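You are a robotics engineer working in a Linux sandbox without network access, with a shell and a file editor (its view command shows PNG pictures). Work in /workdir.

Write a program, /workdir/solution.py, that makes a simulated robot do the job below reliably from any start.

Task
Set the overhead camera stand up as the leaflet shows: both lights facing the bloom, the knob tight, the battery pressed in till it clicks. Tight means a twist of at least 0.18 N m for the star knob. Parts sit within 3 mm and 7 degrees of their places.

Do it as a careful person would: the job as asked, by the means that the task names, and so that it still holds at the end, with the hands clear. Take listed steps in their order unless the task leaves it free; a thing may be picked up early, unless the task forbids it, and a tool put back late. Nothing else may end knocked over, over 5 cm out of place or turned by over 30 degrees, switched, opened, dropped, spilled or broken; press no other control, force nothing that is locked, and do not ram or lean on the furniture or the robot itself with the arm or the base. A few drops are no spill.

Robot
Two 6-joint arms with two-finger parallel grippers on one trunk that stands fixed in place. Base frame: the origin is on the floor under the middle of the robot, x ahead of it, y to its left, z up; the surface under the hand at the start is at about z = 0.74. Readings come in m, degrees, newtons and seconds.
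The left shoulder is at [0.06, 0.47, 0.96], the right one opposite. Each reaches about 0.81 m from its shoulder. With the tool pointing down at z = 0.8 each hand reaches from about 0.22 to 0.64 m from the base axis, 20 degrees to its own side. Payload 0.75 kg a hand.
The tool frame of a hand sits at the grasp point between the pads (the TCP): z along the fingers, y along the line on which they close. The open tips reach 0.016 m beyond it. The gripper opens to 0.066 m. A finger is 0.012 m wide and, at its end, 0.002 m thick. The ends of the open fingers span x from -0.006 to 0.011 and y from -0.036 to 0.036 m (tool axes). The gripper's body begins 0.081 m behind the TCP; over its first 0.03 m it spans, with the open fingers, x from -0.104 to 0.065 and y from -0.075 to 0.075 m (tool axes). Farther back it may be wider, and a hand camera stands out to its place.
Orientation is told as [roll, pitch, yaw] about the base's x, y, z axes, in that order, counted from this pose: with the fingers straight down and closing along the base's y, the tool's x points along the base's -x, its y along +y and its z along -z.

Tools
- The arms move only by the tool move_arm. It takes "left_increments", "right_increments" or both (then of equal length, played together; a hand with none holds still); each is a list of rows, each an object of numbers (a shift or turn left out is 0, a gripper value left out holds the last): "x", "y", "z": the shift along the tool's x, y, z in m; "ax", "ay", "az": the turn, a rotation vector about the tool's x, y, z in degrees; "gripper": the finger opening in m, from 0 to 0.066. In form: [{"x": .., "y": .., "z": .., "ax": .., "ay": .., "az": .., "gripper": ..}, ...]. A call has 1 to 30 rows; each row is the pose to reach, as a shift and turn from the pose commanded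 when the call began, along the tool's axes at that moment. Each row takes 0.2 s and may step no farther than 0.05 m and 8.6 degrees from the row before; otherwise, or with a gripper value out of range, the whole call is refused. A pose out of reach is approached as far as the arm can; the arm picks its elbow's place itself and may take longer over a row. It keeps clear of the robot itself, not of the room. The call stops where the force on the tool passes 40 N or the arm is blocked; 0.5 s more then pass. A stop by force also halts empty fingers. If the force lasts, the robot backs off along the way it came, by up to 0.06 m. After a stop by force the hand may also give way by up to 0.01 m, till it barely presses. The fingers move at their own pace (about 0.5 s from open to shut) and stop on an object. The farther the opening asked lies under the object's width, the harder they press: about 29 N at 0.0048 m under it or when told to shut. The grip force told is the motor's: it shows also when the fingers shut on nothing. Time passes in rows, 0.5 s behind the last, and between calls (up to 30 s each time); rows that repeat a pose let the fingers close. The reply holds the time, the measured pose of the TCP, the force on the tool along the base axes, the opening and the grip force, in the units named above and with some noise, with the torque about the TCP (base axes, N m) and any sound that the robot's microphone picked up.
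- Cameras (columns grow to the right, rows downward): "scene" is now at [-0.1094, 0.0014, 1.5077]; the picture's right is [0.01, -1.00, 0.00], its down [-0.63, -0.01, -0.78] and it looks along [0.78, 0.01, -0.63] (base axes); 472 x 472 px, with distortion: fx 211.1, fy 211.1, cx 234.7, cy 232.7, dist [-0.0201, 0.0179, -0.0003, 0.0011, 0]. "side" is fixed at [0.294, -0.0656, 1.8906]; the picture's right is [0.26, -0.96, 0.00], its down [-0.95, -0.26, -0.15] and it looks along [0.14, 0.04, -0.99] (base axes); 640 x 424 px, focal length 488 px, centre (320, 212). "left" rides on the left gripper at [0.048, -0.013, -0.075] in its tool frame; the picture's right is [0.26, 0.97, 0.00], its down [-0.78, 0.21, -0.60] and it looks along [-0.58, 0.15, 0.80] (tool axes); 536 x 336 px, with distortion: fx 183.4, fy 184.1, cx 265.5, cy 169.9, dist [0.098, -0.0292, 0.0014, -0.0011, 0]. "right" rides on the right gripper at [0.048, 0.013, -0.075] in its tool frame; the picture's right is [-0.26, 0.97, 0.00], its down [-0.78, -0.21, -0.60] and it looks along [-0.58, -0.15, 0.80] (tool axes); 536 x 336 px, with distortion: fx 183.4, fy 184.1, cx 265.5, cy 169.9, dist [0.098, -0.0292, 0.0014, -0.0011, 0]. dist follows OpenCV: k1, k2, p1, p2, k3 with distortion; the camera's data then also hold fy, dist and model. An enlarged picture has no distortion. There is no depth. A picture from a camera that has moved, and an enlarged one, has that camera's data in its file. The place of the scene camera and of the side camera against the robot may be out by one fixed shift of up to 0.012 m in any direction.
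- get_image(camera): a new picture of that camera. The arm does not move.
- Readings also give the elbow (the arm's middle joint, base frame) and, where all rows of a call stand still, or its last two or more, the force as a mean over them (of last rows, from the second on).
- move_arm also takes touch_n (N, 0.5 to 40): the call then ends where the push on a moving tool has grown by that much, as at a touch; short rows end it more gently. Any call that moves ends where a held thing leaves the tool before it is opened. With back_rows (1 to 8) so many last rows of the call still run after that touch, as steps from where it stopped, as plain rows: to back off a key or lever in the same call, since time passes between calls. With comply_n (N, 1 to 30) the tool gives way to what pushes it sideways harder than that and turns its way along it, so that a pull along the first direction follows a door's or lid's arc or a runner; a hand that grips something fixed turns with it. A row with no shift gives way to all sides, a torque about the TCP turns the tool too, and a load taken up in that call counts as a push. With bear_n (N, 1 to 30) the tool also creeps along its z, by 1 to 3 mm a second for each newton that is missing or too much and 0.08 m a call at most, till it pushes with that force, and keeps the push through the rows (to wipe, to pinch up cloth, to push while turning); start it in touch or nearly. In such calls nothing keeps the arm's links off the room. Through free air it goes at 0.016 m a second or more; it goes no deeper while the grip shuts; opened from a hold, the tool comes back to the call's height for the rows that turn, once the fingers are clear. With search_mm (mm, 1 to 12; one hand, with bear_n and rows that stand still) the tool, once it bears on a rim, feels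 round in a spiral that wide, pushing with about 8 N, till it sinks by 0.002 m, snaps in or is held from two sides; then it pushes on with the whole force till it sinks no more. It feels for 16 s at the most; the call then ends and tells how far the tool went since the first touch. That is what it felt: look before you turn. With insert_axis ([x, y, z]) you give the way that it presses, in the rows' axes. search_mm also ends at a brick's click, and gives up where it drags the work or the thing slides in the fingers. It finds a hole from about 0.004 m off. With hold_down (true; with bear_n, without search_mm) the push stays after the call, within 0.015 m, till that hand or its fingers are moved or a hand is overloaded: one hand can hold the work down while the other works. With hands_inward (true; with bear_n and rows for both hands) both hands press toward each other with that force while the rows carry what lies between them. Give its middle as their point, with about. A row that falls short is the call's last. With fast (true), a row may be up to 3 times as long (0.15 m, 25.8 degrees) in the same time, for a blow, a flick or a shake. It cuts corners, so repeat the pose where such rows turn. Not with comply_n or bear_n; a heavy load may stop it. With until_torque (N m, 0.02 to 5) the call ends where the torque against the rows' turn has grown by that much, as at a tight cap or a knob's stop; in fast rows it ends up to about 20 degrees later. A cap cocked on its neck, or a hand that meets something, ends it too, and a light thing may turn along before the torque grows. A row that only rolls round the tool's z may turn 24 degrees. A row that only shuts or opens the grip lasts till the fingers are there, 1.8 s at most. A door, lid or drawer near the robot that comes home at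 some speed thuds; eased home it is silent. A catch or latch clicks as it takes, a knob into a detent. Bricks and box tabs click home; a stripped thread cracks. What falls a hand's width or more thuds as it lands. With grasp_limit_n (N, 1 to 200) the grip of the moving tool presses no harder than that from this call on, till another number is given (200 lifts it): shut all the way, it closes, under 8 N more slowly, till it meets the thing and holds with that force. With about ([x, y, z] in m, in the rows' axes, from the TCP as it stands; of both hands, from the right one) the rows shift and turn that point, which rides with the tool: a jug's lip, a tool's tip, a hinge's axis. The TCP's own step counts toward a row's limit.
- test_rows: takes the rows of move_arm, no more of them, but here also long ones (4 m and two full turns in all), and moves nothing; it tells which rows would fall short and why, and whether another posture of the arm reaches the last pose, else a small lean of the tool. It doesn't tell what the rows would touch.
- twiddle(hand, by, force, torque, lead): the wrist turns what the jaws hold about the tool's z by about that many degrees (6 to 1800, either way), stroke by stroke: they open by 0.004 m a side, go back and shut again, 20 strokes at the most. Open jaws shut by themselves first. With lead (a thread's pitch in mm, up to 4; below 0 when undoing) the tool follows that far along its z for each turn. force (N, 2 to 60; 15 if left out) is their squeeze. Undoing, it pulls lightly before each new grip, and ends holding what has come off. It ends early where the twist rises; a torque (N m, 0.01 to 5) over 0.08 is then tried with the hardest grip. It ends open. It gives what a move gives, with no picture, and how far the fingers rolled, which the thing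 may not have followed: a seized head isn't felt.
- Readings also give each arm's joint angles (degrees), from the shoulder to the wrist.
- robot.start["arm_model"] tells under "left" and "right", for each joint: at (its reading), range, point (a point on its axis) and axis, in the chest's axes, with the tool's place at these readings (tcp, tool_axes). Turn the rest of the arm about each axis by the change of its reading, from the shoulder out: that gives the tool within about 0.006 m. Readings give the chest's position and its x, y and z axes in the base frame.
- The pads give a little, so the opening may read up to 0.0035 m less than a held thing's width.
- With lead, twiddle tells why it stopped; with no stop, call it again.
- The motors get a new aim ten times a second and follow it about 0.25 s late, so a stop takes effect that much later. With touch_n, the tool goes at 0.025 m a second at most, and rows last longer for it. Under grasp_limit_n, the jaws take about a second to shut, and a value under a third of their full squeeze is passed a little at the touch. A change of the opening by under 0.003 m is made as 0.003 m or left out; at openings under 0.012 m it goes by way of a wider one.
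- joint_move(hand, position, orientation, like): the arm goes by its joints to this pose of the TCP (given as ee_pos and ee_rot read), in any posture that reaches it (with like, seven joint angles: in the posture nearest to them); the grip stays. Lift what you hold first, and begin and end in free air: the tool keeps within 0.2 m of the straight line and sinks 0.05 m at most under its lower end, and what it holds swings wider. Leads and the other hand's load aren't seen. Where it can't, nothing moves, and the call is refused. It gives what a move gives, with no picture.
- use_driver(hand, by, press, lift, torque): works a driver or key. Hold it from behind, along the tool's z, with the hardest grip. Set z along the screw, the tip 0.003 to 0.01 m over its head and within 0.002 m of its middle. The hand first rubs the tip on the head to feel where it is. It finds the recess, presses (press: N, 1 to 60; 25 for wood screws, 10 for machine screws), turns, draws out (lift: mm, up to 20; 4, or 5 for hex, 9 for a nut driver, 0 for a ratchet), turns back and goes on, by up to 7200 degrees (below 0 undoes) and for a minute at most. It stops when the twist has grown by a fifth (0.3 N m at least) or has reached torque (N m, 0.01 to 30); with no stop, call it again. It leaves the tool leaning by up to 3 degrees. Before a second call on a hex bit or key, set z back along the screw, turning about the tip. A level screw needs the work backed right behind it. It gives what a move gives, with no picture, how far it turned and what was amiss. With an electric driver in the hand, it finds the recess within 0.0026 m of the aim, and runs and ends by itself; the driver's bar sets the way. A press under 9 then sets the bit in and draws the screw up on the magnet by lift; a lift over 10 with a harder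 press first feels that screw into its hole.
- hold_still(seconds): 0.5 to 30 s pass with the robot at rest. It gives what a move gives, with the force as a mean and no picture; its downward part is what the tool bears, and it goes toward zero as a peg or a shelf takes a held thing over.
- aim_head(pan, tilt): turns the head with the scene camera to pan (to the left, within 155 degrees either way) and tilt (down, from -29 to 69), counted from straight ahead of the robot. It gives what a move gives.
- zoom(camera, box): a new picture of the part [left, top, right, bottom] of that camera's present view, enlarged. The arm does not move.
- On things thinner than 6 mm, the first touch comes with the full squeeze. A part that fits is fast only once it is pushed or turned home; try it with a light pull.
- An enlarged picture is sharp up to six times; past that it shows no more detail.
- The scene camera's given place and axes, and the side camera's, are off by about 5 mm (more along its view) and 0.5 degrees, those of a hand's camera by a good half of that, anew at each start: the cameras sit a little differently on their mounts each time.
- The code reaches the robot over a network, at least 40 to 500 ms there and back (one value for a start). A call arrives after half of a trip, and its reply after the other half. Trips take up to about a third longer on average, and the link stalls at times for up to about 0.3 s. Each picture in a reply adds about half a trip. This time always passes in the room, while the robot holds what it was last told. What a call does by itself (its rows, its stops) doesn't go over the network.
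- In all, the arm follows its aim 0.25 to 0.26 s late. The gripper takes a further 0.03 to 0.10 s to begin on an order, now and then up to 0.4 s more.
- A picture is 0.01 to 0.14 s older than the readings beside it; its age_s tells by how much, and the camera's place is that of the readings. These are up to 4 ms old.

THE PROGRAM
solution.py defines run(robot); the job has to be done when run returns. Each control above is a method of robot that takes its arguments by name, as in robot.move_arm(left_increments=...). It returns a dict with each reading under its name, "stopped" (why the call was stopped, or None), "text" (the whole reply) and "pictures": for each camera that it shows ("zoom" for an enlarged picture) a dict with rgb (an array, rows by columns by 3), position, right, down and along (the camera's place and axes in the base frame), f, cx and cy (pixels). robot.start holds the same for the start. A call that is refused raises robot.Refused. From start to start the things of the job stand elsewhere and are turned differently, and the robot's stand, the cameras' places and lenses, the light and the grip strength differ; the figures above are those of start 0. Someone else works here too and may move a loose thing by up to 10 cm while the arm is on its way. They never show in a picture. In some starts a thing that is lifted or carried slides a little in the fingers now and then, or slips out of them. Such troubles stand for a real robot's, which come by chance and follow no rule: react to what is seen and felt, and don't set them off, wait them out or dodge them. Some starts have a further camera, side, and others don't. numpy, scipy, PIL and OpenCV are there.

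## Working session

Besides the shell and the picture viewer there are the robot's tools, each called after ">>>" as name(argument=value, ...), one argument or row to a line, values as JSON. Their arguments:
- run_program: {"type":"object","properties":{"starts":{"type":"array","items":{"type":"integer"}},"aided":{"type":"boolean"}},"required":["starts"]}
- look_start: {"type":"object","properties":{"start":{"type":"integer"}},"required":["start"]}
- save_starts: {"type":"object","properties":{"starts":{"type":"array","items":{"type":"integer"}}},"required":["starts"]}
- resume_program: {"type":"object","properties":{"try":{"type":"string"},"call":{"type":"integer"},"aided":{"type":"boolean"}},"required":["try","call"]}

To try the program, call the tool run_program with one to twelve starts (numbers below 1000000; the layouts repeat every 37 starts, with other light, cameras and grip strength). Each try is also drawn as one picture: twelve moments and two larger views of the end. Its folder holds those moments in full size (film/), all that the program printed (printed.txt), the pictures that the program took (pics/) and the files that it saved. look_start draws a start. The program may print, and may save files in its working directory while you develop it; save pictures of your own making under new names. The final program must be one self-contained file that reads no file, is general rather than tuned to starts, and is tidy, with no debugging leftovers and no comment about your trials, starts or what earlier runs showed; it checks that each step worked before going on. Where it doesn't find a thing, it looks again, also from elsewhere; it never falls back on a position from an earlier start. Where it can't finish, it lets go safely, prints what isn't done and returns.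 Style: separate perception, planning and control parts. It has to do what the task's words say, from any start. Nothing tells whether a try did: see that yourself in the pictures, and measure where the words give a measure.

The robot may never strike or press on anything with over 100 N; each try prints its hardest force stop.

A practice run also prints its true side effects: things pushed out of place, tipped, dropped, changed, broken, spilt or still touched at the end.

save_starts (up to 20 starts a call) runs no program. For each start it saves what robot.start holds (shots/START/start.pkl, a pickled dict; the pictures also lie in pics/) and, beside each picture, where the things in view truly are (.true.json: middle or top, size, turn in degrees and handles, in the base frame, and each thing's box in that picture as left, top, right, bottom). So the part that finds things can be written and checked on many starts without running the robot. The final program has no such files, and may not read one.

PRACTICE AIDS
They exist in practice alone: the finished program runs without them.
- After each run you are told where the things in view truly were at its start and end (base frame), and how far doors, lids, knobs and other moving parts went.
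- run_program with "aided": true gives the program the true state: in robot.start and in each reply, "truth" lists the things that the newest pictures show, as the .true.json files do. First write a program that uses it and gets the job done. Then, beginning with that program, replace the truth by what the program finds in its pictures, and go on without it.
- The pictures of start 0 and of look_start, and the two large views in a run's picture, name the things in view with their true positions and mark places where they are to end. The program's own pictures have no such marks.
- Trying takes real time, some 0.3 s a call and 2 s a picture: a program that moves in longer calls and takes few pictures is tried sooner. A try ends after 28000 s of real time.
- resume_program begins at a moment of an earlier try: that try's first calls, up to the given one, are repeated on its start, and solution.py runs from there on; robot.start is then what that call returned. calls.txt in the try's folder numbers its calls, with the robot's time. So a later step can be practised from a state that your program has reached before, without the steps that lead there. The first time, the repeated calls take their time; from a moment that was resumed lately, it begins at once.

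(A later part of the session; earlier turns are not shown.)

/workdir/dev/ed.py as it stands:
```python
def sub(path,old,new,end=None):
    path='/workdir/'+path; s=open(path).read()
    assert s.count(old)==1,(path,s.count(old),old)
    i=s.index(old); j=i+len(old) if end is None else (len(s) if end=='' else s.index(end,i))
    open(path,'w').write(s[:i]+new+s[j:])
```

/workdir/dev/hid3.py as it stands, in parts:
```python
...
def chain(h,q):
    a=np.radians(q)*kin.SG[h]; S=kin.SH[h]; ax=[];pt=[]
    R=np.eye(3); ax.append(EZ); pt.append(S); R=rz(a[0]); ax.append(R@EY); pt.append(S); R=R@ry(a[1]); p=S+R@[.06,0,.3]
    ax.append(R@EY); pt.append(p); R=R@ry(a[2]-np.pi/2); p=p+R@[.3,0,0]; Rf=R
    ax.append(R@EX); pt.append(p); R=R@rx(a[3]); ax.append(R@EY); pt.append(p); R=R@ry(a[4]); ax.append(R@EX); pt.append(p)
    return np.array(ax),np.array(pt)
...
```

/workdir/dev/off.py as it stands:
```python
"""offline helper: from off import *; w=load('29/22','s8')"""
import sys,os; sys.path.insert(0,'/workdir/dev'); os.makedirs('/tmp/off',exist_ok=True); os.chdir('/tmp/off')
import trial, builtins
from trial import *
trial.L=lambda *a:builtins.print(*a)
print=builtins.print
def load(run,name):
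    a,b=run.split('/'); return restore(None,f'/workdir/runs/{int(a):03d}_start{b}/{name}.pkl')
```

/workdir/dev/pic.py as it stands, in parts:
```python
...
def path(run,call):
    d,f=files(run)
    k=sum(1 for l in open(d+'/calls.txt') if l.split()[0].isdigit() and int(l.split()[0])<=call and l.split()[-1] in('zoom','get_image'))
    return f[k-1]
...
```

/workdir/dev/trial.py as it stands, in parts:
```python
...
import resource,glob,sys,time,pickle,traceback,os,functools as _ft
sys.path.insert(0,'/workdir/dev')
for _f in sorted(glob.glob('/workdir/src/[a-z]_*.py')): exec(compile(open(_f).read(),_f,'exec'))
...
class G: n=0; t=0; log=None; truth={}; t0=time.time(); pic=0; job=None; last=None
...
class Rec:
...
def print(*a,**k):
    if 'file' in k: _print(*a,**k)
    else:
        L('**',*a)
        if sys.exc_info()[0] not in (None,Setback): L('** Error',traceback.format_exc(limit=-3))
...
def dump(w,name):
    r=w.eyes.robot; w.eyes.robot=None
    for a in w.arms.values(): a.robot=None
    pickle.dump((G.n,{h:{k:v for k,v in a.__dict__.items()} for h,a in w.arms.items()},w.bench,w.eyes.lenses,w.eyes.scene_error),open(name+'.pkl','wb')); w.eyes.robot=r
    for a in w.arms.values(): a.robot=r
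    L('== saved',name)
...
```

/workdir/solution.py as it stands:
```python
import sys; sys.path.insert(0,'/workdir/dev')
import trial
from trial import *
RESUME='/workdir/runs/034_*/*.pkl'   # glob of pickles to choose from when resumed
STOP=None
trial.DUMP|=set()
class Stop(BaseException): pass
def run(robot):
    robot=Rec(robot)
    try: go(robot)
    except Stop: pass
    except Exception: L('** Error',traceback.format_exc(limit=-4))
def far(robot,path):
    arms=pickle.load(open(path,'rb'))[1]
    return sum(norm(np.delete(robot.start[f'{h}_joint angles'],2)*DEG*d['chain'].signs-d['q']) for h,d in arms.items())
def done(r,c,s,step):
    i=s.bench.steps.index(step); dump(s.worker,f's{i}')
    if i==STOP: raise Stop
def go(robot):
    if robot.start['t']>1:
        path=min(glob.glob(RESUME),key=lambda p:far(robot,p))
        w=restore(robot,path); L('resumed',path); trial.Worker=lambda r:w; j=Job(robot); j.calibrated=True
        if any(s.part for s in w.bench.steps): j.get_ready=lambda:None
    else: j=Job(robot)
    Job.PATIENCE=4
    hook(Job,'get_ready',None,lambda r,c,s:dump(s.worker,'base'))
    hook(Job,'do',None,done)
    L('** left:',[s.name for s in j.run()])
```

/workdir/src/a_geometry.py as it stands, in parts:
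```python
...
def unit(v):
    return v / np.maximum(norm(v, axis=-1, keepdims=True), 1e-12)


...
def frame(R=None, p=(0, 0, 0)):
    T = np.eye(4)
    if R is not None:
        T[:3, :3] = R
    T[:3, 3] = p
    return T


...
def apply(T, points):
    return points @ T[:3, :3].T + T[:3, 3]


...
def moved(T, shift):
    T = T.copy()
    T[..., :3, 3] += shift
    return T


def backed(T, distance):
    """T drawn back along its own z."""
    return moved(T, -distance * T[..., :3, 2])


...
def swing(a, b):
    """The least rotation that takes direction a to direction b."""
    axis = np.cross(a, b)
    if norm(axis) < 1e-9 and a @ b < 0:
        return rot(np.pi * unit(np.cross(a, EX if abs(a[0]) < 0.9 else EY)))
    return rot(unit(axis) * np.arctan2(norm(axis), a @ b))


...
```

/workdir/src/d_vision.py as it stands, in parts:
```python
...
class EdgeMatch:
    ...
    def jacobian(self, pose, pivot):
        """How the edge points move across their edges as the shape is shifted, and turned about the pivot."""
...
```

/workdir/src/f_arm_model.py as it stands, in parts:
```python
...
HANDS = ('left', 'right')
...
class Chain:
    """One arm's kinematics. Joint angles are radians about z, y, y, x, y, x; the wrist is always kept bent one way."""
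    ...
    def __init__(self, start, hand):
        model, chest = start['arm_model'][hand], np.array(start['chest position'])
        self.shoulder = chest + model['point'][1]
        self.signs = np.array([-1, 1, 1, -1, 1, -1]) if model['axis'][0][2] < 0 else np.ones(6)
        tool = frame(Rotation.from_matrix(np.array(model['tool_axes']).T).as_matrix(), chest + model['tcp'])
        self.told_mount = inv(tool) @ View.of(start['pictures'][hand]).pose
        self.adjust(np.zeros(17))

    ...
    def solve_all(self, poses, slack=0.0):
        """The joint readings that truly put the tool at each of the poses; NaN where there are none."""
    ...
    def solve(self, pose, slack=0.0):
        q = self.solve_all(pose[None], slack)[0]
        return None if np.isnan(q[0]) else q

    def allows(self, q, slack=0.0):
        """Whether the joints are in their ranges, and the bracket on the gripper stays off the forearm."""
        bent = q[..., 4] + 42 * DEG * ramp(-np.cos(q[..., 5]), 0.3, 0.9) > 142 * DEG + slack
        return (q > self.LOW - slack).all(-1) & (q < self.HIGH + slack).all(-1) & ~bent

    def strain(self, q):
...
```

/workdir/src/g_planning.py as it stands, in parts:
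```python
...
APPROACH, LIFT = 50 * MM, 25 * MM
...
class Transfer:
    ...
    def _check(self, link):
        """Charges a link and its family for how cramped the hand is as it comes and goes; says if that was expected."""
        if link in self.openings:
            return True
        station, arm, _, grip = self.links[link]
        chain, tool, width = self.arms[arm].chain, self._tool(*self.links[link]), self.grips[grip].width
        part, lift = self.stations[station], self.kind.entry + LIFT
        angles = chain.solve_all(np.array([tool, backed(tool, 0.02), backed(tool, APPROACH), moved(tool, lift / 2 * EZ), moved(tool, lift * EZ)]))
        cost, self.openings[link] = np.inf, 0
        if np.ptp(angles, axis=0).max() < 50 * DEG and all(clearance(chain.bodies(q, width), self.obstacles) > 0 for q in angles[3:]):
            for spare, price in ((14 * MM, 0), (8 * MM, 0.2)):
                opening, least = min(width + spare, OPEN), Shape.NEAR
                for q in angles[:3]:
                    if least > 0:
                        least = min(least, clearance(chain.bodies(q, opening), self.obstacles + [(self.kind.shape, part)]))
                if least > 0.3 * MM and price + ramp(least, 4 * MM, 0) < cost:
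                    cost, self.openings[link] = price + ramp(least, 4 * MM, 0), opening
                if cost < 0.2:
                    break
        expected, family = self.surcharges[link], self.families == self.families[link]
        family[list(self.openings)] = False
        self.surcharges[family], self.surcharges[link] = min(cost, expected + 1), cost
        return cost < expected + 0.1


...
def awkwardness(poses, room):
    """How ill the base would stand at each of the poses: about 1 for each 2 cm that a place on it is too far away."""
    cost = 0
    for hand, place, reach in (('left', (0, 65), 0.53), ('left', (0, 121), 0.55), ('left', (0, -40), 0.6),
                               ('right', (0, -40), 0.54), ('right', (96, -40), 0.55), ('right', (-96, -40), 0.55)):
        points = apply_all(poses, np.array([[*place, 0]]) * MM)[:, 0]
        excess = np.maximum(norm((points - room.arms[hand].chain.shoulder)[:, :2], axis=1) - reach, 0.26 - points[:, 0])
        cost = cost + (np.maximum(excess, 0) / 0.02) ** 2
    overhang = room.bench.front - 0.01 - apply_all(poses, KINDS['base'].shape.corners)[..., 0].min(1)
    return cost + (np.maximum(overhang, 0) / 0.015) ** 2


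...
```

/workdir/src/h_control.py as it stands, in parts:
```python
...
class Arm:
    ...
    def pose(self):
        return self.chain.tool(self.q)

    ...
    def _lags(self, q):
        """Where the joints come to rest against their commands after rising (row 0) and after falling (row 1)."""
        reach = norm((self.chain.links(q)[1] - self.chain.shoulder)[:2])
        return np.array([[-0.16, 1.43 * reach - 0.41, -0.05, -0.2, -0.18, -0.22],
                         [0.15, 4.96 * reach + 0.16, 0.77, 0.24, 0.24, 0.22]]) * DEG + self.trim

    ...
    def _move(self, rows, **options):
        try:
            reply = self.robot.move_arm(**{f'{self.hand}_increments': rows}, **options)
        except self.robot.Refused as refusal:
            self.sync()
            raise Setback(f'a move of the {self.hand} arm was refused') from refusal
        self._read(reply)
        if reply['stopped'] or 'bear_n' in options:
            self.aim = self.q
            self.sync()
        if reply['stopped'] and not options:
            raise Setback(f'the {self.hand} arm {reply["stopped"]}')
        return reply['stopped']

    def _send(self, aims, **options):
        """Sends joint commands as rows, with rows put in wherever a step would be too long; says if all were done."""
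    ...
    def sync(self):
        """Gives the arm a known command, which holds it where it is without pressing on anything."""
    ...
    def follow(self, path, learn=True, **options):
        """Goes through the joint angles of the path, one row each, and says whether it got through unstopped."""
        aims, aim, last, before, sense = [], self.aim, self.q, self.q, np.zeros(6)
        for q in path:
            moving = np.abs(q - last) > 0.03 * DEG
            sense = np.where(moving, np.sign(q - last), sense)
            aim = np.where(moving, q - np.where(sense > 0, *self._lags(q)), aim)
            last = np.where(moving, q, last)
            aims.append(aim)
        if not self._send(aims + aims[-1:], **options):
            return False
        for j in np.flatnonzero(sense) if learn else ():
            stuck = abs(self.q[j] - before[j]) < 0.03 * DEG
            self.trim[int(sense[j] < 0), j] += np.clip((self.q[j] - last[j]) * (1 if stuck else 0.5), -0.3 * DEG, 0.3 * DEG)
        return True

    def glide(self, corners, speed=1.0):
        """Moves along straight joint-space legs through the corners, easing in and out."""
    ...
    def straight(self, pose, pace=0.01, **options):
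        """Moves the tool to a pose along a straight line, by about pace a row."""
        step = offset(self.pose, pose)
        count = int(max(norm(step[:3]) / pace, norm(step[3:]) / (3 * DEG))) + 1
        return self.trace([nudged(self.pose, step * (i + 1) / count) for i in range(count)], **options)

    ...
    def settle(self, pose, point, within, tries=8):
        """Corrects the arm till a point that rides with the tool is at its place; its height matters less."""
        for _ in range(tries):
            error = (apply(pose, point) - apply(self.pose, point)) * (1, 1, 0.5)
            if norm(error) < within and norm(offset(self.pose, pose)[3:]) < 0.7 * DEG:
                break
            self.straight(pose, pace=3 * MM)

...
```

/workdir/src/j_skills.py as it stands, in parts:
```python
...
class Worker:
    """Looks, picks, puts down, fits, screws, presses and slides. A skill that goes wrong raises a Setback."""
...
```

```bash
cd /workdir; cat > /tmp/e.py <<'EOF'
import sys; sys.path.insert(0,'/workdir/dev')
from ed import sub
sub('src/g_planning.py','''    """How ill the base would stand at each of the poses: about 1 for each 2 cm that a place on it is too far away."""
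    cost = 0
    for hand, place, reach in (('left', (0, 65), 0.53), ('left', (0, 121), 0.55), ('left', (0, -40), 0.6),
                               ('right', (0, -40), 0.54), ('right', (96, -40), 0.55), ('right', (-96, -40), 0.55)):
''','''    """How ill the base would stand at each of the poses: 1 for each place on it that is too far away by its leeway."""
    cost = 0
    for hand, place, reach, leeway in (('left', (0, 65), 0.528, 0.008), ('left', (0, 121), 0.55, 0.02), ('left', (0, -40), 0.6, 0.02),
                                       *(('right', (x, -40), 0.55 if x else 0.54, 0.02) for x in (-96, 0, 96))):
''')
sub('src/g_planning.py',"(np.maximum(excess, 0) / 0.02) ** 2","(np.maximum(excess, 0) / leeway) ** 2")
sub('src/g_planning.py',"""        angles = chain.solve_all(np.array([tool, backed(tool, 0.02), backed(tool, APPROACH), moved(tool, lift / 2 * EZ), moved(tool, lift * EZ)]))
""","""        poses = [tool, backed(tool, 0.02), backed(tool, APPROACH), moved(tool, lift / 2 * EZ), moved(tool, lift * EZ)]
        angles = chain.solve_all(np.array(poses), 3 * DEG)
""")
sub('src/f_arm_model.py',"""        self.signs = np""","""        self.stops = np.delete(model['range'], 2, 0).T * DEG + [[DEG], [-DEG]]
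        self.signs = np""")
sub('src/f_arm_model.py',"""        return (q > self.LOW - slack).all(-1) & (q < self.HIGH + slack).all(-1) & ~bent
""","""        low, high = np.clip([self.LOW - slack, self.HIGH + slack], *self.stops)
        return (q > low).all(-1) & (q < high).all(-1) & ~bent
""")
sub('src/h_control.py',"""        if reply['stopped'] or 'bear_n' in options:
""","""        if reply['stopped'] or 'bear_n' in options or 'out of reach' in reply['text']:
""")
sub('src/h_control.py',"""        for j in np.flatnonzero(sense) if learn else ():
""","""        if learn and np.abs(self.q - last).max() > 2.5 * DEG:
            self.sync()
            return True
        for j in np.flatnonzero(sense) if learn else ():
""")
sub('src/h_control.py',"""-0.3 * DEG, 0.3 * DEG)
""","""-0.3 * DEG, 0.3 * DEG)
        self.trim = np.clip(self.trim, -1.2 * DEG, 1.2 * DEG)
""")
EOF
python3 /tmp/e.py; grep -n "def restore" -A6 dev/trial.py | head -3; python3 - <<'EOF'
import sys; sys.path.insert(0,'/workdir/dev')
from off import *
import pickle
for f in sorted(glob.glob('/workdir/runs/03[34]_*/s9.pkl')):
    arms=pickle.load(open(f,'rb'))[1]; print(f.split('/')[-2],*[ (d['trim']/DEG).ravel() for d in arms.values()])
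s=pickle.load(open('/workdir/shots/7/start.pkl','rb'))
for h in HANDS: c=Chain(s,h); print(c.signs,c.stops/DEG)
EOF
```

```text
131:def restore(robot,path):
132-    G.n,arms,bench,lenses,err=pickle.load(open(path,'rb')); w=Worker.__new__(Worker); w.arms={}
133-    for h,d in arms.items(): a=w.arms[h]=Arm.__new__(Arm); a.clicks=0; a.__dict__.update(d); a.robot=robot
033_start10 [-0.2 -0.1  0.  -0.2 -0.  -0.3 -0.  -0.1 -0.1  0.2 -0.1 -0. ] [-0.2  0.2 -0.1 -0.1  0.3  0.  -0.2  0.5 -0.2  0.1  0.1 -0.4]
033_start12 [-0.1  0.1 -0.  -0.3  0.   0.1  0.1  0.  -0.2 -0.2 -0.   0.1] [-0.  -0.  -0.1  0.2  0.   0.1  0.1  0.2 -0.1  0.3  0.1 -0. ]
033_start13 [ 0.   0.  -0.  -0.2  0.1 -0.2 -0.1  0.1 -0.2  0.2 -0.1  0. ] [-0.1  0.  -0.1 -0.2 -0.   0.1 -0.   0.3 -0.3 -0.4 -0.1  0.2]
033_start3 [-0.1 -0.   0.   0.1  0.2 -0.1  0.2  0.1  0.   0.2  0.2 -0.3] [-0.1  0.2 -0.2  0.4 -0.1  0.2  0.1  0.1 -0.2  0.4 -0.1  0. ]
033_start4 [ 0.  -0.  -0.  -0.4  0.1  0.1 -0.2  0.1  0.1 -0.2  0.1  0.1] [ 0.2 -0.1 -0.  -0.7 -0.3  0.4  0.1  0.2 -0.3 -0.5 -0.1  0.4]
033_start8 [-0.  -0.1 -0.1 -0.4  0.2  0.1 -0.1  0.3 -0.3 -0.1  0.   0.2] [ 0.2  0.1 -0.   0.1  0.  -0.1  0.1  0.2  0.1 -0.1  0.  -0.1]
033_start9 [-0.   0.1  0.1 -0.  -0.   0.1 -0.1  0.1 -0.4 -0.1  0.  -0.2] [ 0.1  0.  -0.1 -0.1 -0.1  0.3  0.   0.3  0.2 -0.6 -0.   0.1]
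034_start0 [-0.1 -0.1 -0.3 -0.2 -0.2 -0.1 -0.1 -0.2  0.4 -0.1 -0.   0.2] [-0.6 -0.  -0.1 -0.   0.1  0.  -0.5  0.1  0.  -0.3 -0.  -0.1]
034_start11 [ 0.1  0.1  0.3 -0.2 -0.  -0.1  0.  -0.5 -0.1  0.1 -0.2 -0.1] [ 0.1  0.  -0.2 -0.1 -0.1  0.5  0.2  0.3 -0.3 -0.7 -0.2 -0.1]
034_start14 [ 0.2  0.  -0.   0.   0.1  0.4 -0.1 -0.2 -0.1  0.6  0.  -0.2] [-0.1  0.1 -0.2 -0.3 -0.1 -0.2 -0.   0.4  0.2 -0.1 -0.2 -0. ]
034_start15 [-0.  -0.1  0.   0.1  0.   0.1 -0.   0.2  0.   0.2 -0.1 -0.1] [ 0.  -0.2  0.1 -0.4  0.2  0.  -0.   0.2 -0.1 -0.2 -0.2  0.2]
034_start16 [ 0.1  0.1  0.1 -0.1 -0.1  0.3 -0.1 -0.1  0.2 -0.1 -0.  -0.2] [-0.   0.1 -0.  -0.1 -0.1 -0.1 -0.1  0.3  0.1 -0.3 -0.  -0.2]
034_start19 [-0.   0.  -0.1 -0.3  0.1  0.   0.   0.1  0.1 -0.  -0.1  0.1] [-0.3  0.1 -0.3 -0.3  0.1  0.  -0.3  0.3 -0.2 -0.1  0.2  0.2]
034_start20 [ 0.1  0.   0.2  0.2 -0.1 -0.3  0.1 -0.   0.2  0.6 -0.  -0.1] [ 0.2 -0.1  0.   0.   0.2  0.2  0.3  0.2 -0.  -0.2  0.5 -0. ]
034_start6 [-0.2  0.1  0.1 -0.   0.2 -0.2 -0.1  0.1 -0.2  0.3 -0.  -0.2] [ 0.1 -0.   0.1  0.2  0.1 -0.2  0.1  0.3  0.2  0.1 -0.2 -0.1]
[-1  1  1 -1  1 -1] [[-174. -103.    3. -174. -104. -174.]
 [ 174.   69.  177.  174.  125.  174.]]
[1. 1. 1. 1. 1. 1.] [[-174. -103.    3. -174. -104. -174.]
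 [ 174.   69.  177.  174.  125.  174.]]
```

```bash
cd /workdir; sed -i "s/a.clicks=0; a.__dict__.update(d); a.robot=robot/a.clicks=0; a.__dict__.update(d); a.robot=robot; a.chain.__dict__.setdefault('stops',np.array([[-174,-103,3,-174,-104,-174],[174,69,177,174,125,174]])*DEG)/" dev/trial.py
cat > dev/t_settle.py <<'EOF'
import sys; sys.path.insert(0,'/workdir/dev')
import trial
from trial import *
def run(robot):
    robot=Rec(robot); w=Worker(robot); a=w.arms['left']; b=w.arms['right']; b.glide([b.rest]); R=np.random.default_rng(1); out=[]
    tip=np.array([0,0,.04])
    def err(P): return (apply(a.pose,tip)-apply(P,tip))*1e3
    for k in range(8):
        while True:
            ax=swing(-EZ,unit(-EZ+np.r_[R.normal(0,.3,2),0]))@rz(R.uniform(-2,1))@DOWNWARD
            P=frame(ax,[R.uniform(.33,.42),R.uniform(-.03,.08),.93]); q=a.chain.solve(P)
            if q is not None and a.chain.solve(moved(P,.04*EZ)) is not None: break
        # A
        a.glide([a.chain.solve(moved(P,.03*EZ))]); a.straight(moved(P,.0025*EZ),pace=.005); a.straight(P,pace=.002,learn=False); es=[err(P)]
        for _ in range(8):
            n=G.n; a.settle(P,tip,.0005,1)
            if G.n==n: break
            es.append(err(P))
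        E=moved(P,-.0065*EZ); a.straight(E,pace=.001,learn=False); out.append(('A',es,err(E)))
        # B : repeated identical strokes
        a.glide([a.chain.solve(moved(P,.03*EZ))])
        qE=a.chain.solve(E); sense=np.sign(qE-q); run_up=sense*np.array([.8,.9,1.0,1.5,1.5,1.5])*DEG
        corr=np.zeros(6); es=[]; js=[]
        def stroke(goal,more=()):
            lag=np.where(sense>0,*a._lags(goal)); back=np.where(sense>0,*a._lags(goal)[::-1])
            s=q-run_up
            a._send([s-back,s-back,s-lag+corr]+[s+(q-s)*t-lag+corr for t in (.33,.67,1)]+[m-lag+corr for m in more]+[goal-lag+corr])
        for i in range(4):
            stroke(q); es.append(err(P)); js.append((a.q-q)/DEG); corr-=(a.q-q)*(1 if i==0 else .6)
        stroke(qE,[q+(qE-q)*t for t in (.33,.67,1)]); js.append((a.q-qE)/DEG)
        out.append(('B',es,err(E),js))
    pickle.dump(out,open('settle.pkl','wb'))
EOF
cp dev/t_settle.py solution.py
```

```text
(no output)
```

>>> run_program(
  starts=[7,6,15],
)

```text
start 7: the program ran to its end; ended at 270 s after 145 calls; force stops 0; side effects: none; picture: runs/035_start7/film.png
truly, at the start (base frame, m): camera stand base middle [0.452, 0.024, 0.762], turned -83.0 degrees; turntable plinth middle [0.363, 0.284, 0.768], turned -85.0 degrees; sample bloom middle [0.356, 0.369, 0.769], turned -85.0 degrees; mini panel light middle [0.379, -0.451, 0.748], turned -5.0 degrees; mini panel light middle [0.503, -0.456, 0.748], turned -35.0 degrees; square column middle [0.54, 0.333, 0.845], turned -85.0 degrees; boom arm middle [0.425, 0.479, 0.772], turned -67.0 degrees; counterweight middle [0.617, 0.306, 0.759], turned -56.0 degrees; cube camera middle [0.437, -0.224, 0.767], turned -79.0 degrees; microphone middle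 [0.319, -0.373, 0.75], turned 2.0 degrees; star knob middle [0.59, 0.393, 0.771], turned -75.0 degrees; camera battery middle [0.496, -0.36, 0.765], turned 109.0 degrees; camera gear board middle [0.511, -0.265, 0.753], turned -79.0 degrees
truly, at the end (base frame, m): camera stand base middle [0.452, 0.024, 0.762], turned -83.0 degrees; turntable plinth middle [0.363, 0.284, 0.768], turned -85.0 degrees; sample bloom middle [0.356, 0.369, 0.769], turned -85.0 degrees; mini panel light middle [0.379, -0.451, 0.748], turned -5.0 degrees; mini panel light middle [0.503, -0.456, 0.748], turned -35.0 degrees; square column middle [0.54, 0.333, 0.845], turned -85.0 degrees; boom arm middle [0.425, 0.479, 0.772], turned -67.0 degrees; counterweight middle [0.617, 0.306, 0.759], turned -56.0 degrees; cube camera middle [0.437, -0.224, 0.767], turned -79.0 degrees; microphone middle [0.319, -0.373, 0.75], turned 2.0 degrees; star knob middle [0.59, 0.393, 0.771], turned -75.0 degrees; camera battery middle [0.496, -0.36, 0.765], turned 109.0 degrees; stand parts board middle [0.457, 0.367, 0.764], turned -85.0 degrees; camera gear board middle [0.511, -0.265, 0.753], turned -79.0 degrees

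start 6: the program ran to its end; ended at 220 s after 118 calls; force stops 0; side effects: none; picture: runs/035_start6/film.png
truly, at the start (base frame, m): camera stand base middle [0.554, 0.052, 0.762], turned 102.0 degrees; turntable plinth middle [0.364, 0.359, 0.768], turned -85.0 degrees; sample bloom middle [0.356, 0.444, 0.769], turned -85.0 degrees; mini panel light middle [0.609, -0.381, 0.748], turned 174.0 degrees; mini panel light middle [0.335, -0.164, 0.766], turned 110.0 degrees; square column middle [0.54, 0.41, 0.845], turned -85.0 degrees; boom arm middle [0.374, 0.573, 0.768], turned 119.0 degrees; counterweight middle [0.632, 0.344, 0.757], turned -91.0 degrees; cube camera middle [0.306, -0.29, 0.763], turned 16.0 degrees; microphone middle [0.43, -0.376, 0.75], turned 82.0 degrees; star knob middle [0.493, 0.344, 0.771], turned 64.0 degrees; camera battery middle [0.304, -0.356, 0.747], turned 125.0 degrees; camera gear board middle [0.467, -0.225, 0.753], turned -88.0 degrees; stand parts board middle [0.457, 0.443, 0.764], turned -85.0 degrees
truly, at the end (base frame, m): camera stand base middle [0.554, 0.052, 0.762], turned 102.0 degrees; turntable plinth middle [0.364, 0.359, 0.768], turned -85.0 degrees; sample bloom middle [0.356, 0.444, 0.769], turned -85.0 degrees; mini panel light middle [0.609, -0.381, 0.748], turned 174.0 degrees; mini panel light middle [0.335, -0.164, 0.766], turned 110.0 degrees; square column middle [0.54, 0.41, 0.845], turned -85.0 degrees; boom arm middle [0.374, 0.573, 0.768], turned 119.0 degrees; counterweight middle [0.632, 0.344, 0.757], turned -91.0 degrees; cube camera middle [0.306, -0.29, 0.763], turned 16.0 degrees; microphone middle [0.43, -0.376, 0.75], turned 82.0 degrees; star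 knob middle [0.493, 0.344, 0.771], turned 64.0 degrees; camera battery middle [0.304, -0.356, 0.747], turned 125.0 degrees; camera gear board middle [0.467, -0.225, 0.753], turned -88.0 degrees; stand parts board middle [0.457, 0.443, 0.764], turned -85.0 degrees

start 15: the program ran to its end; ended at 210 s after 121 calls; force stops 0; side effects: none; picture: runs/035_start15/film.png
truly, at the start (base frame, m): camera stand base middle [0.443, 0.092, 0.762], turned 155.0 degrees; turntable plinth middle [0.305, 0.315, 0.768], turned -90.0 degrees; sample bloom middle [0.305, 0.4, 0.769], turned -90.0 degrees; mini panel light middle [0.488, -0.143, 0.791], turned -84.0 degrees; mini panel light middle [0.466, -0.388, 0.748], turned 0.0 degrees; square column middle [0.485, 0.35, 0.845], turned -90.0 degrees; boom arm middle [0.402, 0.47, 0.772], turned -90.0 degrees; counterweight middle [0.38, 0.315, 0.768], turned -90.0 degrees; cube camera middle [0.317, -0.396, 0.763], turned -139.0 degrees; microphone middle [0.47, -0.347, 0.751], turned -64.0 degrees; star knob middle [0.535, 0.284, 0.771], turned -110.0 degrees; camera battery middle [0.348, -0.136, 0.765], turned -116.0 degrees; camera gear board middle [0.424, -0.21, 0.753], turned -84.0 degrees; stand parts board middle [0.405, 0.39, 0.764], turned -90.0 degrees
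truly, at the end (base frame, m): camera stand base middle [0.443, 0.092, 0.762], turned 155.0 degrees; turntable plinth middle [0.305, 0.315, 0.768], turned -90.0 degrees; sample bloom middle [0.305, 0.4, 0.769], turned -90.0 degrees; mini panel light middle [0.488, -0.143, 0.791], turned -84.0 degrees; mini panel light middle [0.466, -0.388, 0.748], turned 0.0 degrees; square column middle [0.485, 0.35, 0.845], turned -90.0 degrees; boom arm middle [0.402, 0.47, 0.772], turned -90.0 degrees; counterweight middle [0.38, 0.315, 0.768], turned -90.0 degrees; cube camera middle [0.317, -0.396, 0.763], turned -139.0 degrees; microphone middle [0.47, -0.347, 0.751], turned -64.0 degrees; star knob middle [0.535, 0.284, 0.771], turned -110.0 degrees; camera battery middle [0.348, -0.136, 0.765], turned -116.0 degrees; camera gear board middle [0.424, -0.21, 0.753], turned -84.0 degrees; stand parts board middle [0.405, 0.39, 0.764], turned -90.0 degrees
```

```bash
cd /workdir; cat > /tmp/st.py <<'EOF'
import pickle,glob,sys,numpy as np
np.set_printoptions(precision=2,suppress=True,linewidth=200)
for f in sorted(glob.glob(f'runs/{sys.argv[1]}_*/settle.pkl')):
    o=pickle.load(open(f,'rb')); print(f)
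    for k in sorted({e[0] for e in o}):
        E=[e for e in o if e[0]==k]; lat=lambda v:np.linalg.norm(np.array(v)[...,:2],axis=-1)
        print(' ',k,'calls',np.mean([len(e[1]) for e in E]),'lowest z',min(np.min(np.array(e[1])[:,2]) for e in E).round(1),'last',np.array([lat(e[1][-1]) for e in E]),'final',np.array([lat(e[2]) for e in E]),'z',np.array([e[2][2] for e in E]).round(1))
        if k!='A': print('    by iter',np.mean([lat(e[1]) for e in E],0)); print(np.sqrt((np.array([e[3] for e in E])**2).mean(0)))
EOF
python3 /tmp/st.py 035; cat runs/035_start7/printed.txt | tail
```

```text
runs/035_start15/settle.pkl
  A calls 5.75 lowest z -2.6 last [0.97 0.33 0.25 0.41 0.29 0.34 0.14 0.27] final [1.09 0.79 0.61 1.1  1.19 1.97 0.37 1.09] z [-1.  -0.3 -0.  -1.7 -2.8 -2.1  0.7 -3.5]
  B calls 4.0 lowest z -3.1 last [0.92 0.21 0.94 0.41 0.57 0.78 0.56 0.81] final [0.88 1.13 1.25 0.91 0.65 0.67 0.93 0.78] z [ 0.9  0.  -0.2  0.8  0.4  0.8 -0.4  0.3]
    by iter [0.94 0.79 1.05 0.65]
[[0.13 0.15 0.25 0.18 0.26 0.2 ]
 [0.06 0.25 0.44 0.17 0.43 0.22]
 [0.05 0.16 0.31 0.18 0.2  0.26]
 [0.05 0.11 0.21 0.16 0.16 0.13]
 [0.04 0.15 0.31 0.17 0.22 0.11]]
runs/035_start6/settle.pkl
  A calls 5.375 lowest z -3.3 last [0.23 0.47 0.49 0.15 1.2  0.23 0.35 0.34] final [0.55 0.78 0.7  1.77 0.71 1.01 1.22 1.  ] z [-4.9 -2.3  0.5 -0.3 -1.1 -0.2  0.1 -2.7]
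  B calls 4.0 lowest z -2.1 last [0.23 0.15 0.68 1.06 0.2  0.97 0.56 0.68] final [0.19 1.07 0.8  0.27 0.91 0.8  1.07 0.39] z [-1.   0.5  1.6 -0.2  0.3  0.1 -0.8  0.2]
    by iter [0.87 0.48 0.59 0.57]
[[0.07 0.11 0.23 0.16 0.2  0.08]
 [0.05 0.19 0.2  0.15 0.16 0.14]
 [0.04 0.22 0.38 0.14 0.33 0.21]
 [0.08 0.11 0.21 0.11 0.16 0.17]
 [0.07 0.15 0.24 0.25 0.22 0.28]]
runs/035_start7/settle.pkl
  A calls 8.75 lowest z -4.1 last [0.98 2.46 0.83 0.12 1.57 0.3  1.93 1.93] final [1.77 2.65 0.67 0.89 0.99 0.56 2.57 0.6 ] z [-3.2 -4.8 -0.8 -2.8 -2.5  0.7 -3.3  0.3]
  B calls 4.0 lowest z -4.0 last [0.97 1.84 1.44 1.99 1.55 1.38 0.34 0.66] final [0.91 1.2  0.73 1.66 1.58 1.25 1.55 2.9 ] z [-0.8  1.9  0.4  0.4 -0.2 -0.2 -0.1  0.2]
    by iter [1.89 1.33 1.42 1.27]
[[0.18 0.17 0.42 0.23 0.32 0.32]
 [0.1  0.17 0.44 0.07 0.29 0.16]
 [0.09 0.12 0.27 0.16 0.18 0.21]
 [0.15 0.24 0.48 0.16 0.28 0.27]
 [0.11 0.2  0.34 0.17 0.32 0.16]]
```

```bash
cd /workdir; cat > dev/t_settle.py <<'EOF'
import sys; sys.path.insert(0,'/workdir/dev')
import trial
from trial import *
def run(robot):
    robot=Rec(robot); w=Worker(robot); a=w.arms['left']; b=w.arms['right']; b.glide([b.rest]); R=np.random.default_rng(1); out={}
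    for k in range(2):
        while True:
            ax=swing(-EZ,unit(-EZ+np.r_[R.normal(0,.3,2),0]))@rz(R.uniform(-2,1))@DOWNWARD
            P=frame(ax,[R.uniform(.33,.42),R.uniform(-.03,.08),.95]); q=a.chain.solve(P)
            if q is not None and a.chain.solve(moved(P,.04*EZ)) is not None: break
        a.glide([a.chain.solve(moved(P,.03*EZ))]); a.glide([q]); aim0=a.aim.copy()
        for name,mask in (('wrist',np.array([0,0,0,1,1,0.])),('big',np.array([1,0,1,0,0,0.]))):
          for r,n in ((1.2,1),(1.2,4),(2.5,1),(2.5,3),(4,1)):
            es=[]
            for i in range(7):
                goal=aim0+mask*R.uniform(-.3,.3,6)*DEG; s=goal-mask*(r+np.array([0,0,.6,0,0,0]))*DEG
                a._send([s,s,s]+[s+(goal-s)*(t+1)/n for t in range(n)]+[goal]); es.append((a.q-goal)/DEG)
            out[k,name,r,n]=np.array(es)
    pickle.dump(out,open('settle.pkl','wb'))
EOF
cp dev/t_settle.py solution.py;  cat > /tmp/st.py <<'EOF'
import pickle,glob,sys,numpy as np
np.set_printoptions(precision=2,suppress=True,linewidth=200)
for f in sorted(glob.glob(f'runs/{sys.argv[1]}_*/settle.pkl')):
    o=pickle.load(open(f,'rb')); print(f)
    for k in o:
        if k[0]==0: print(' ',k[1:],'std',np.sqrt((o[k].var(0,ddof=1)+o[(1,)+k[1:]].var(0,ddof=1))/2)[[3,4] if k[1]=='wrist' else [0,2]],'mean',o[k].mean(0)[[3,4] if k[1]=='wrist' else [0,2]],o[(1,)+k[1:]].mean(0)[[3,4] if k[1]=='wrist' else [0,2]])
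EOF
```

```text
(no output)
```

>>> run_program(
  starts=[7,15],
)

```text
start 7: the program ran to its end; ended at 311 s after 147 calls; force stops 0; side effects: none; picture: runs/036_start7/film.png
truly, at the start (base frame, m): camera stand base middle [0.452, 0.024, 0.762], turned -83.0 degrees; turntable plinth middle [0.363, 0.284, 0.768], turned -85.0 degrees; sample bloom middle [0.356, 0.369, 0.769], turned -85.0 degrees; mini panel light middle [0.379, -0.451, 0.748], turned -5.0 degrees; mini panel light middle [0.503, -0.456, 0.748], turned -35.0 degrees; square column middle [0.54, 0.333, 0.845], turned -85.0 degrees; boom arm middle [0.425, 0.479, 0.772], turned -67.0 degrees; counterweight middle [0.617, 0.306, 0.759], turned -56.0 degrees; cube camera middle [0.437, -0.224, 0.767], turned -79.0 degrees; microphone middle [0.319, -0.373, 0.75], turned 2.0 degrees; star knob middle [0.59, 0.393, 0.771], turned -75.0 degrees; camera battery middle [0.496, -0.36, 0.765], turned 109.0 degrees; camera gear board middle [0.511, -0.265, 0.753], turned -79.0 degrees
truly, at the end (base frame, m): camera stand base middle [0.452, 0.024, 0.762], turned -83.0 degrees; turntable plinth middle [0.363, 0.284, 0.768], turned -85.0 degrees; sample bloom middle [0.356, 0.369, 0.769], turned -85.0 degrees; mini panel light middle [0.379, -0.451, 0.748], turned -5.0 degrees; mini panel light middle [0.503, -0.456, 0.748], turned -35.0 degrees; square column middle [0.54, 0.333, 0.845], turned -85.0 degrees; boom arm middle [0.425, 0.479, 0.772], turned -67.0 degrees; counterweight middle [0.617, 0.306, 0.759], turned -56.0 degrees; cube camera middle [0.437, -0.224, 0.767], turned -79.0 degrees; microphone middle [0.319, -0.373, 0.75], turned 2.0 degrees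; star knob middle [0.59, 0.393, 0.771], turned -75.0 degrees; camera battery middle [0.496, -0.36, 0.765], turned 109.0 degrees; stand parts board middle [0.457, 0.367, 0.764], turned -85.0 degrees; camera gear board middle [0.511, -0.265, 0.753], turned -79.0 degrees

start 15: the program ran to its end; ended at 278 s after 147 calls; force stops 0; side effects: none; picture: runs/036_start15/film.png
truly, at the start (base frame, m): camera stand base middle [0.443, 0.092, 0.762], turned 155.0 degrees; turntable plinth middle [0.305, 0.315, 0.768], turned -90.0 degrees; sample bloom middle [0.305, 0.4, 0.769], turned -90.0 degrees; mini panel light middle [0.488, -0.143, 0.791], turned -84.0 degrees; mini panel light middle [0.466, -0.388, 0.748], turned 0.0 degrees; square column middle [0.485, 0.35, 0.845], turned -90.0 degrees; boom arm middle [0.402, 0.47, 0.772], turned -90.0 degrees; counterweight middle [0.38, 0.315, 0.768], turned -90.0 degrees; cube camera middle [0.317, -0.396, 0.763], turned -139.0 degrees; microphone middle [0.47, -0.347, 0.751], turned -64.0 degrees; star knob middle [0.535, 0.284, 0.771], turned -110.0 degrees; camera battery middle [0.348, -0.136, 0.765], turned -116.0 degrees; camera gear board middle [0.424, -0.21, 0.753], turned -84.0 degrees; stand parts board middle [0.405, 0.39, 0.764], turned -90.0 degrees
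truly, at the end (base frame, m): camera stand base middle [0.443, 0.092, 0.762], turned 155.0 degrees; turntable plinth middle [0.305, 0.315, 0.768], turned -90.0 degrees; sample bloom middle [0.305, 0.4, 0.769], turned -90.0 degrees; mini panel light middle [0.488, -0.143, 0.791], turned -84.0 degrees; mini panel light middle [0.466, -0.388, 0.748], turned 0.0 degrees; square column middle [0.485, 0.35, 0.845], turned -90.0 degrees; boom arm middle [0.402, 0.47, 0.772], turned -90.0 degrees; counterweight middle [0.38, 0.315, 0.768], turned -90.0 degrees; cube camera middle [0.317, -0.396, 0.763], turned -139.0 degrees; microphone middle [0.47, -0.347, 0.751], turned -64.0 degrees; star knob middle [0.535, 0.284, 0.771], turned -110.0 degrees; camera battery middle [0.348, -0.136, 0.765], turned -116.0 degrees; camera gear board middle [0.424, -0.21, 0.753], turned -84.0 degrees; stand parts board middle [0.405, 0.39, 0.764], turned -90.0 degrees; camera stand leaflet middle [0.746, -0.223, 0.873], turned -86.0 degrees
```

```bash
cd /workdir; python3 /tmp/st.py 036; cat runs/036_start7/printed.txt | tail
```

```text
runs/036_start15/settle.pkl
  ('wrist', 1.2, 1) std [0.14 0.24] mean [-0.26 -0.29] [-0.16 -0.31]
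  ('wrist', 1.2, 4) std [0.16 0.25] mean [-0.08 -0.21] [-0.23 -0.27]
  ('wrist', 2.5, 1) std [0.1  0.16] mean [-0.15 -0.22] [-0.12 -0.21]
  ('wrist', 2.5, 3) std [0.11 0.29] mean [-0.24 -0.12] [-0.14 -0.3 ]
  ('wrist', 4, 1) std [0.13 0.17] mean [-0.16 -0.14] [-0.21 -0.17]
  ('big', 1.2, 1) std [0.08 0.3 ] mean [-0.18  0.58] [-0.19  0.19]
  ('big', 1.2, 4) std [0.05 0.22] mean [-0.19  0.33] [-0.19  0.18]
  ('big', 2.5, 1) std [0.07 0.35] mean [-0.15  0.15] [-0.19  0.01]
  ('big', 2.5, 3) std [0.05 0.33] mean [-0.2  0.4] [-0.19  0.09]
  ('big', 4, 1) std [0.08 0.2 ] mean [-0.16  0.35] [-0.18 -0.07]
runs/036_start7/settle.pkl
  ('wrist', 1.2, 1) std [0.12 0.35] mean [-0.26 -0.02] [-0.24 -0.35]
  ('wrist', 1.2, 4) std [0.14 0.25] mean [-0.16 -0.22] [-0.12 -0.47]
  ('wrist', 2.5, 1) std [0.16 0.36] mean [-0.13 -0.13] [-0.18 -0.05]
  ('wrist', 2.5, 3) std [0.16 0.3 ] mean [-0.16 -0.19] [-0.21 -0.22]
  ('wrist', 4, 1) std [0.17 0.33] mean [-0.21 -0.04] [-0.27 -0.06]
  ('big', 1.2, 1) std [0.11 0.41] mean [-0.11  0.1 ] [-0.08  0.31]
  ('big', 1.2, 4) std [0.09 0.36] mean [-0.12  0.32] [-0.15  0.28]
  ('big', 2.5, 1) std [0.14 1.21] mean [-0.09  0.53] [-0.09 -0.14]
  ('big', 2.5, 3) std [0.15 0.47] mean [-0.06  0.1 ] [-0.09  0.25]
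  ('big', 4, 1) std [0.12 0.54] mean [-0.04  1.36] [0.01 0.56]
```

```bash
cd /workdir; cat > dev/t_settle.py <<'EOF'
import sys; sys.path.insert(0,'/workdir/dev')
import trial
from trial import *
def levers(self,point):
    J=self.chain.jacobian(self.q); return J[:3]+np.cross(J[3:].T,self.pose[:3,:3]@point).T
def miss(self,point,goal):
    L=levers(self,point); e=goal-apply(self.pose,point); return (e-L[:,1]*e[2]/L[2,1])[:2]
def line_up(self,point,goal,within,run,tries=10):
    bias=np.zeros(6); es=[]
    for i in range(tries):
        L=levers(self,point); side=(L-np.outer(L[:,1],L[2]/L[2,1]))[:2]; e=miss(self,point,goal); es.append(e*1e3)
        if norm(e)<within: break
        turn=np.zeros(6); turn[3:5]=np.linalg.solve(side[:,3:5],e); eff=np.abs(turn)*norm(side,axis=0); use=(eff>0.6*within)|(eff==eff.max())
        sense=np.where(L[2]<0,1,-1); lags=self._lags(self.q); want=self.q+turn*use
        aim=np.where(use,want-np.where(sense>0,*lags)-bias,self.q-lags.mean(0))
        self._send([aim-use*sense*run*DEG]*2+[aim]*2)
        bias+=use*(self.q-want)*0.4
    return es
def run(robot):
    robot=Rec(robot); w=Worker(robot); a=w.arms['left']; b=w.arms['right']; b.glide([b.rest]); R=np.random.default_rng(1); out=[]
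    tip=np.array([0,0,.04])
    for k in range(10):
        while True:
            ax=swing(-EZ,unit(-EZ+np.r_[R.normal(0,.4,2),0]))@rz(R.uniform(-2,1))@DOWNWARD
            P=frame(ax,[R.uniform(.33,.42),R.uniform(-.03,.08),.93]); q=a.chain.solve(P)
            if q is not None and a.chain.solve(moved(P,.04*EZ)) is not None: break
        goal=apply(P,tip)
        for run in (1.2,):
            a.glide([a.chain.solve(moved(P,.03*EZ))]); a.straight(moved(P,.006*EZ),pace=.005); q0=a.q.copy()
            es=line_up(a,tip,goal,.0005,run); q1=a.q.copy()
            L=levers(a,tip); d=(goal-apply(a.pose,tip))[2]-.002; lags=a._lags(a.q); aim=a.q-lags.mean(0); aim[1]=a.q[1]-lags[0,1]; dq=np.eye(6)[1]*d/L[2,1]
            a._send([aim+dq*t for t in (0,.25,.5,.75,1,1)])
            out.append((len(es),norm(es[0]),norm(es[-1]),norm(miss(a,tip,goal))*1e3,(apply(a.pose,tip)-goal)[2]*1e3,*(q1-q0)/DEG,*(a.q-q1)/DEG))
    pickle.dump(out,open('settle.pkl','wb'))
EOF
cp dev/t_settle.py solution.py;  cat > /tmp/st.py <<'EOF'
import pickle,glob,sys,numpy as np
np.set_printoptions(precision=2,suppress=True,linewidth=200)
for f in sorted(glob.glob(f'runs/{sys.argv[1]}_*/settle.pkl')):
    o=pickle.load(open(f,'rb')); print(f); print(np.array(o))
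EOF
```

```text
(no output)
```

>>> run_program(
  starts=[7,15],
)

```text
start 7: the program ran to its end; ended at 143 s after 72 calls; force stops 0; side effects: none; picture: runs/037_start7/film.png
truly, at the start (base frame, m): camera stand base middle [0.452, 0.024, 0.762], turned -83.0 degrees; turntable plinth middle [0.363, 0.284, 0.768], turned -85.0 degrees; sample bloom middle [0.356, 0.369, 0.769], turned -85.0 degrees; mini panel light middle [0.379, -0.451, 0.748], turned -5.0 degrees; mini panel light middle [0.503, -0.456, 0.748], turned -35.0 degrees; square column middle [0.54, 0.333, 0.845], turned -85.0 degrees; boom arm middle [0.425, 0.479, 0.772], turned -67.0 degrees; counterweight middle [0.617, 0.306, 0.759], turned -56.0 degrees; cube camera middle [0.437, -0.224, 0.767], turned -79.0 degrees; microphone middle [0.319, -0.373, 0.75], turned 2.0 degrees; star knob middle [0.59, 0.393, 0.771], turned -75.0 degrees; camera battery middle [0.496, -0.36, 0.765], turned 109.0 degrees; camera gear board middle [0.511, -0.265, 0.753], turned -79.0 degrees
truly, at the end (base frame, m): camera stand base middle [0.452, 0.024, 0.762], turned -83.0 degrees; turntable plinth middle [0.363, 0.284, 0.768], turned -85.0 degrees; sample bloom middle [0.356, 0.369, 0.769], turned -85.0 degrees; mini panel light middle [0.379, -0.451, 0.748], turned -5.0 degrees; mini panel light middle [0.503, -0.456, 0.748], turned -35.0 degrees; square column middle [0.54, 0.333, 0.845], turned -85.0 degrees; boom arm middle [0.425, 0.479, 0.772], turned -67.0 degrees; counterweight middle [0.617, 0.306, 0.759], turned -56.0 degrees; cube camera middle [0.437, -0.224, 0.767], turned -79.0 degrees; microphone middle [0.319, -0.373, 0.75], turned 2.0 degrees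; star knob middle [0.59, 0.393, 0.771], turned -75.0 degrees; camera battery middle [0.496, -0.36, 0.765], turned 109.0 degrees; camera gear board middle [0.511, -0.265, 0.753], turned -79.0 degrees; stand parts board middle [0.457, 0.367, 0.764], turned -85.0 degrees

start 15: the program ran to its end; ended at 111 s after 61 calls; force stops 0; side effects: none; picture: runs/037_start15/film.png
truly, at the start (base frame, m): camera stand base middle [0.443, 0.092, 0.762], turned 155.0 degrees; turntable plinth middle [0.305, 0.315, 0.768], turned -90.0 degrees; sample bloom middle [0.305, 0.4, 0.769], turned -90.0 degrees; mini panel light middle [0.488, -0.143, 0.791], turned -84.0 degrees; mini panel light middle [0.466, -0.388, 0.748], turned 0.0 degrees; square column middle [0.485, 0.35, 0.845], turned -90.0 degrees; boom arm middle [0.402, 0.47, 0.772], turned -90.0 degrees; counterweight middle [0.38, 0.315, 0.768], turned -90.0 degrees; cube camera middle [0.317, -0.396, 0.763], turned -139.0 degrees; microphone middle [0.47, -0.347, 0.751], turned -64.0 degrees; star knob middle [0.535, 0.284, 0.771], turned -110.0 degrees; camera battery middle [0.348, -0.136, 0.765], turned -116.0 degrees; camera gear board middle [0.424, -0.21, 0.753], turned -84.0 degrees; stand parts board middle [0.405, 0.39, 0.764], turned -90.0 degrees
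truly, at the end (base frame, m): camera stand base middle [0.443, 0.092, 0.762], turned 155.0 degrees; turntable plinth middle [0.305, 0.315, 0.768], turned -90.0 degrees; sample bloom middle [0.305, 0.4, 0.769], turned -90.0 degrees; mini panel light middle [0.488, -0.143, 0.791], turned -84.0 degrees; mini panel light middle [0.466, -0.388, 0.748], turned 0.0 degrees; square column middle [0.485, 0.35, 0.845], turned -90.0 degrees; boom arm middle [0.402, 0.47, 0.772], turned -90.0 degrees; counterweight middle [0.38, 0.315, 0.768], turned -90.0 degrees; cube camera middle [0.317, -0.396, 0.763], turned -139.0 degrees; microphone middle [0.47, -0.347, 0.751], turned -64.0 degrees; star knob middle [0.535, 0.284, 0.771], turned -110.0 degrees; camera battery middle [0.348, -0.136, 0.765], turned -116.0 degrees; camera gear board middle [0.424, -0.21, 0.753], turned -84.0 degrees; stand parts board middle [0.405, 0.39, 0.764], turned -90.0 degrees
```

```bash
cd /workdir; python3 /tmp/st.py 037; cat runs/037_start7/printed.txt | tail
```

```text
runs/037_start15/settle.pkl
[[ 2.    1.22  0.49  0.39 -3.34  0.04  0.01  0.08  0.25 -0.31  0.05 -0.01  0.92 -0.04 -0.05  0.13  0.05]
 [ 1.    0.45  0.45  0.89 -2.14  0.    0.    0.    0.    0.    0.   -0.04  0.65  0.28  0.08 -0.16 -0.03]
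 [ 6.    0.76  0.42  0.09 -0.72 -0.    0.02  0.07  0.11 -0.11 -0.12 -0.01  0.68  0.16  0.06 -0.29 -0.  ]
 [ 2.    1.49  0.32  0.56 -1.65 -0.02  0.02 -0.16 -0.31  0.09 -0.34 -0.03  1.02  0.    0.15 -0.05 -0.1 ]
 [ 1.    0.13  0.13  0.13 -1.61  0.    0.    0.    0.    0.    0.   -0.05  0.8  -0.07  0.16  0.08 -0.11]
 [ 8.    0.63  0.46  0.12 -1.27  0.05 -0.03 -0.07  0.01  0.11  0.14  0.01  0.94 -0.04 -0.01 -0.06 -0.06]
 [ 5.    1.31  0.44  1.27 -5.29  0.07  0.   -0.15 -0.24 -0.09  1.08 -0.04  1.08 -0.03 -0.22  0.27 -0.04]
 [ 2.    0.93  0.3   0.49 -3.61  0.    0.03 -0.14  0.28  0.08  0.02 -0.04  1.29  0.19 -0.08 -0.12 -0.01]
 [ 8.    1.26  0.37  0.57 -2.94  0.05 -0.08  0.58 -0.52 -0.85  2.11 -0.04  0.55  0.01  0.03 -0.01  0.02]
 [ 3.    1.25  0.44  1.52 -2.39  0.01 -0.02 -0.74  0.23  0.55  0.52  0.01  1.51 -0.41 -0.17  0.07  0.11]]
runs/037_start7/settle.pkl
[[ 3.    1.73  0.1   0.52 -5.81 -0.04  0.04 -0.2  -0.22 -0.11 -0.05  0.03  0.92 -0.04 -0.15  0.14  0.02]
 [10.    1.36  0.93  1.29 -2.1  -0.12 -0.18  1.08  0.22 -1.32 -0.44  0.05  0.19  0.65 -0.2  -0.49 -0.02]
 [ 2.    0.96  0.04  1.06 -1.55 -0.04 -0.02  0.02  0.32 -0.02 -0.1   0.08  0.55  0.37 -0.12 -0.13  0.09]
 [ 8.    1.11  0.44  0.57 -0.74 -0.08 -0.19 -0.42  0.12  0.09 -0.92 -0.02  0.44  0.04  0.08 -0.12 -0.01]
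 [ 2.    0.68  0.42  0.4  -1.01 -0.03  0.01  0.03  0.25  0.03 -0.18 -0.03  1.19 -0.04  0.11  0.01 -0.08]
 [10.    0.88  0.75  0.91 -0.77 -0.27 -0.12 -0.74  0.59  0.43 -0.16  0.03  1.55 -0.19 -0.09  0.16  0.06]
 [ 2.    1.07  0.22  0.65 -2.86  0.   -0.03  0.07  0.15 -0.44  0.08  0.02  0.93 -0.18  0.    0.44 -0.04]
 [ 5.    2.67  0.3   0.39 -3.17  0.01 -0.12 -0.53  0.51  0.03  0.08  0.01  0.8  -0.34 -0.02  0.38 -0.04]
 [ 1.    0.1   0.1   0.71 -1.59  0.    0.    0.    0.    0.    0.   -0.05  0.87  0.13 -0.06 -0.21  0.03]
 [ 4.    1.33  0.48  0.83 -1.67 -0.1  -0.18  1.36  0.58 -1.18 -0.24  0.03  0.16  0.5  -0.26 -0.44 -0.14]]
```

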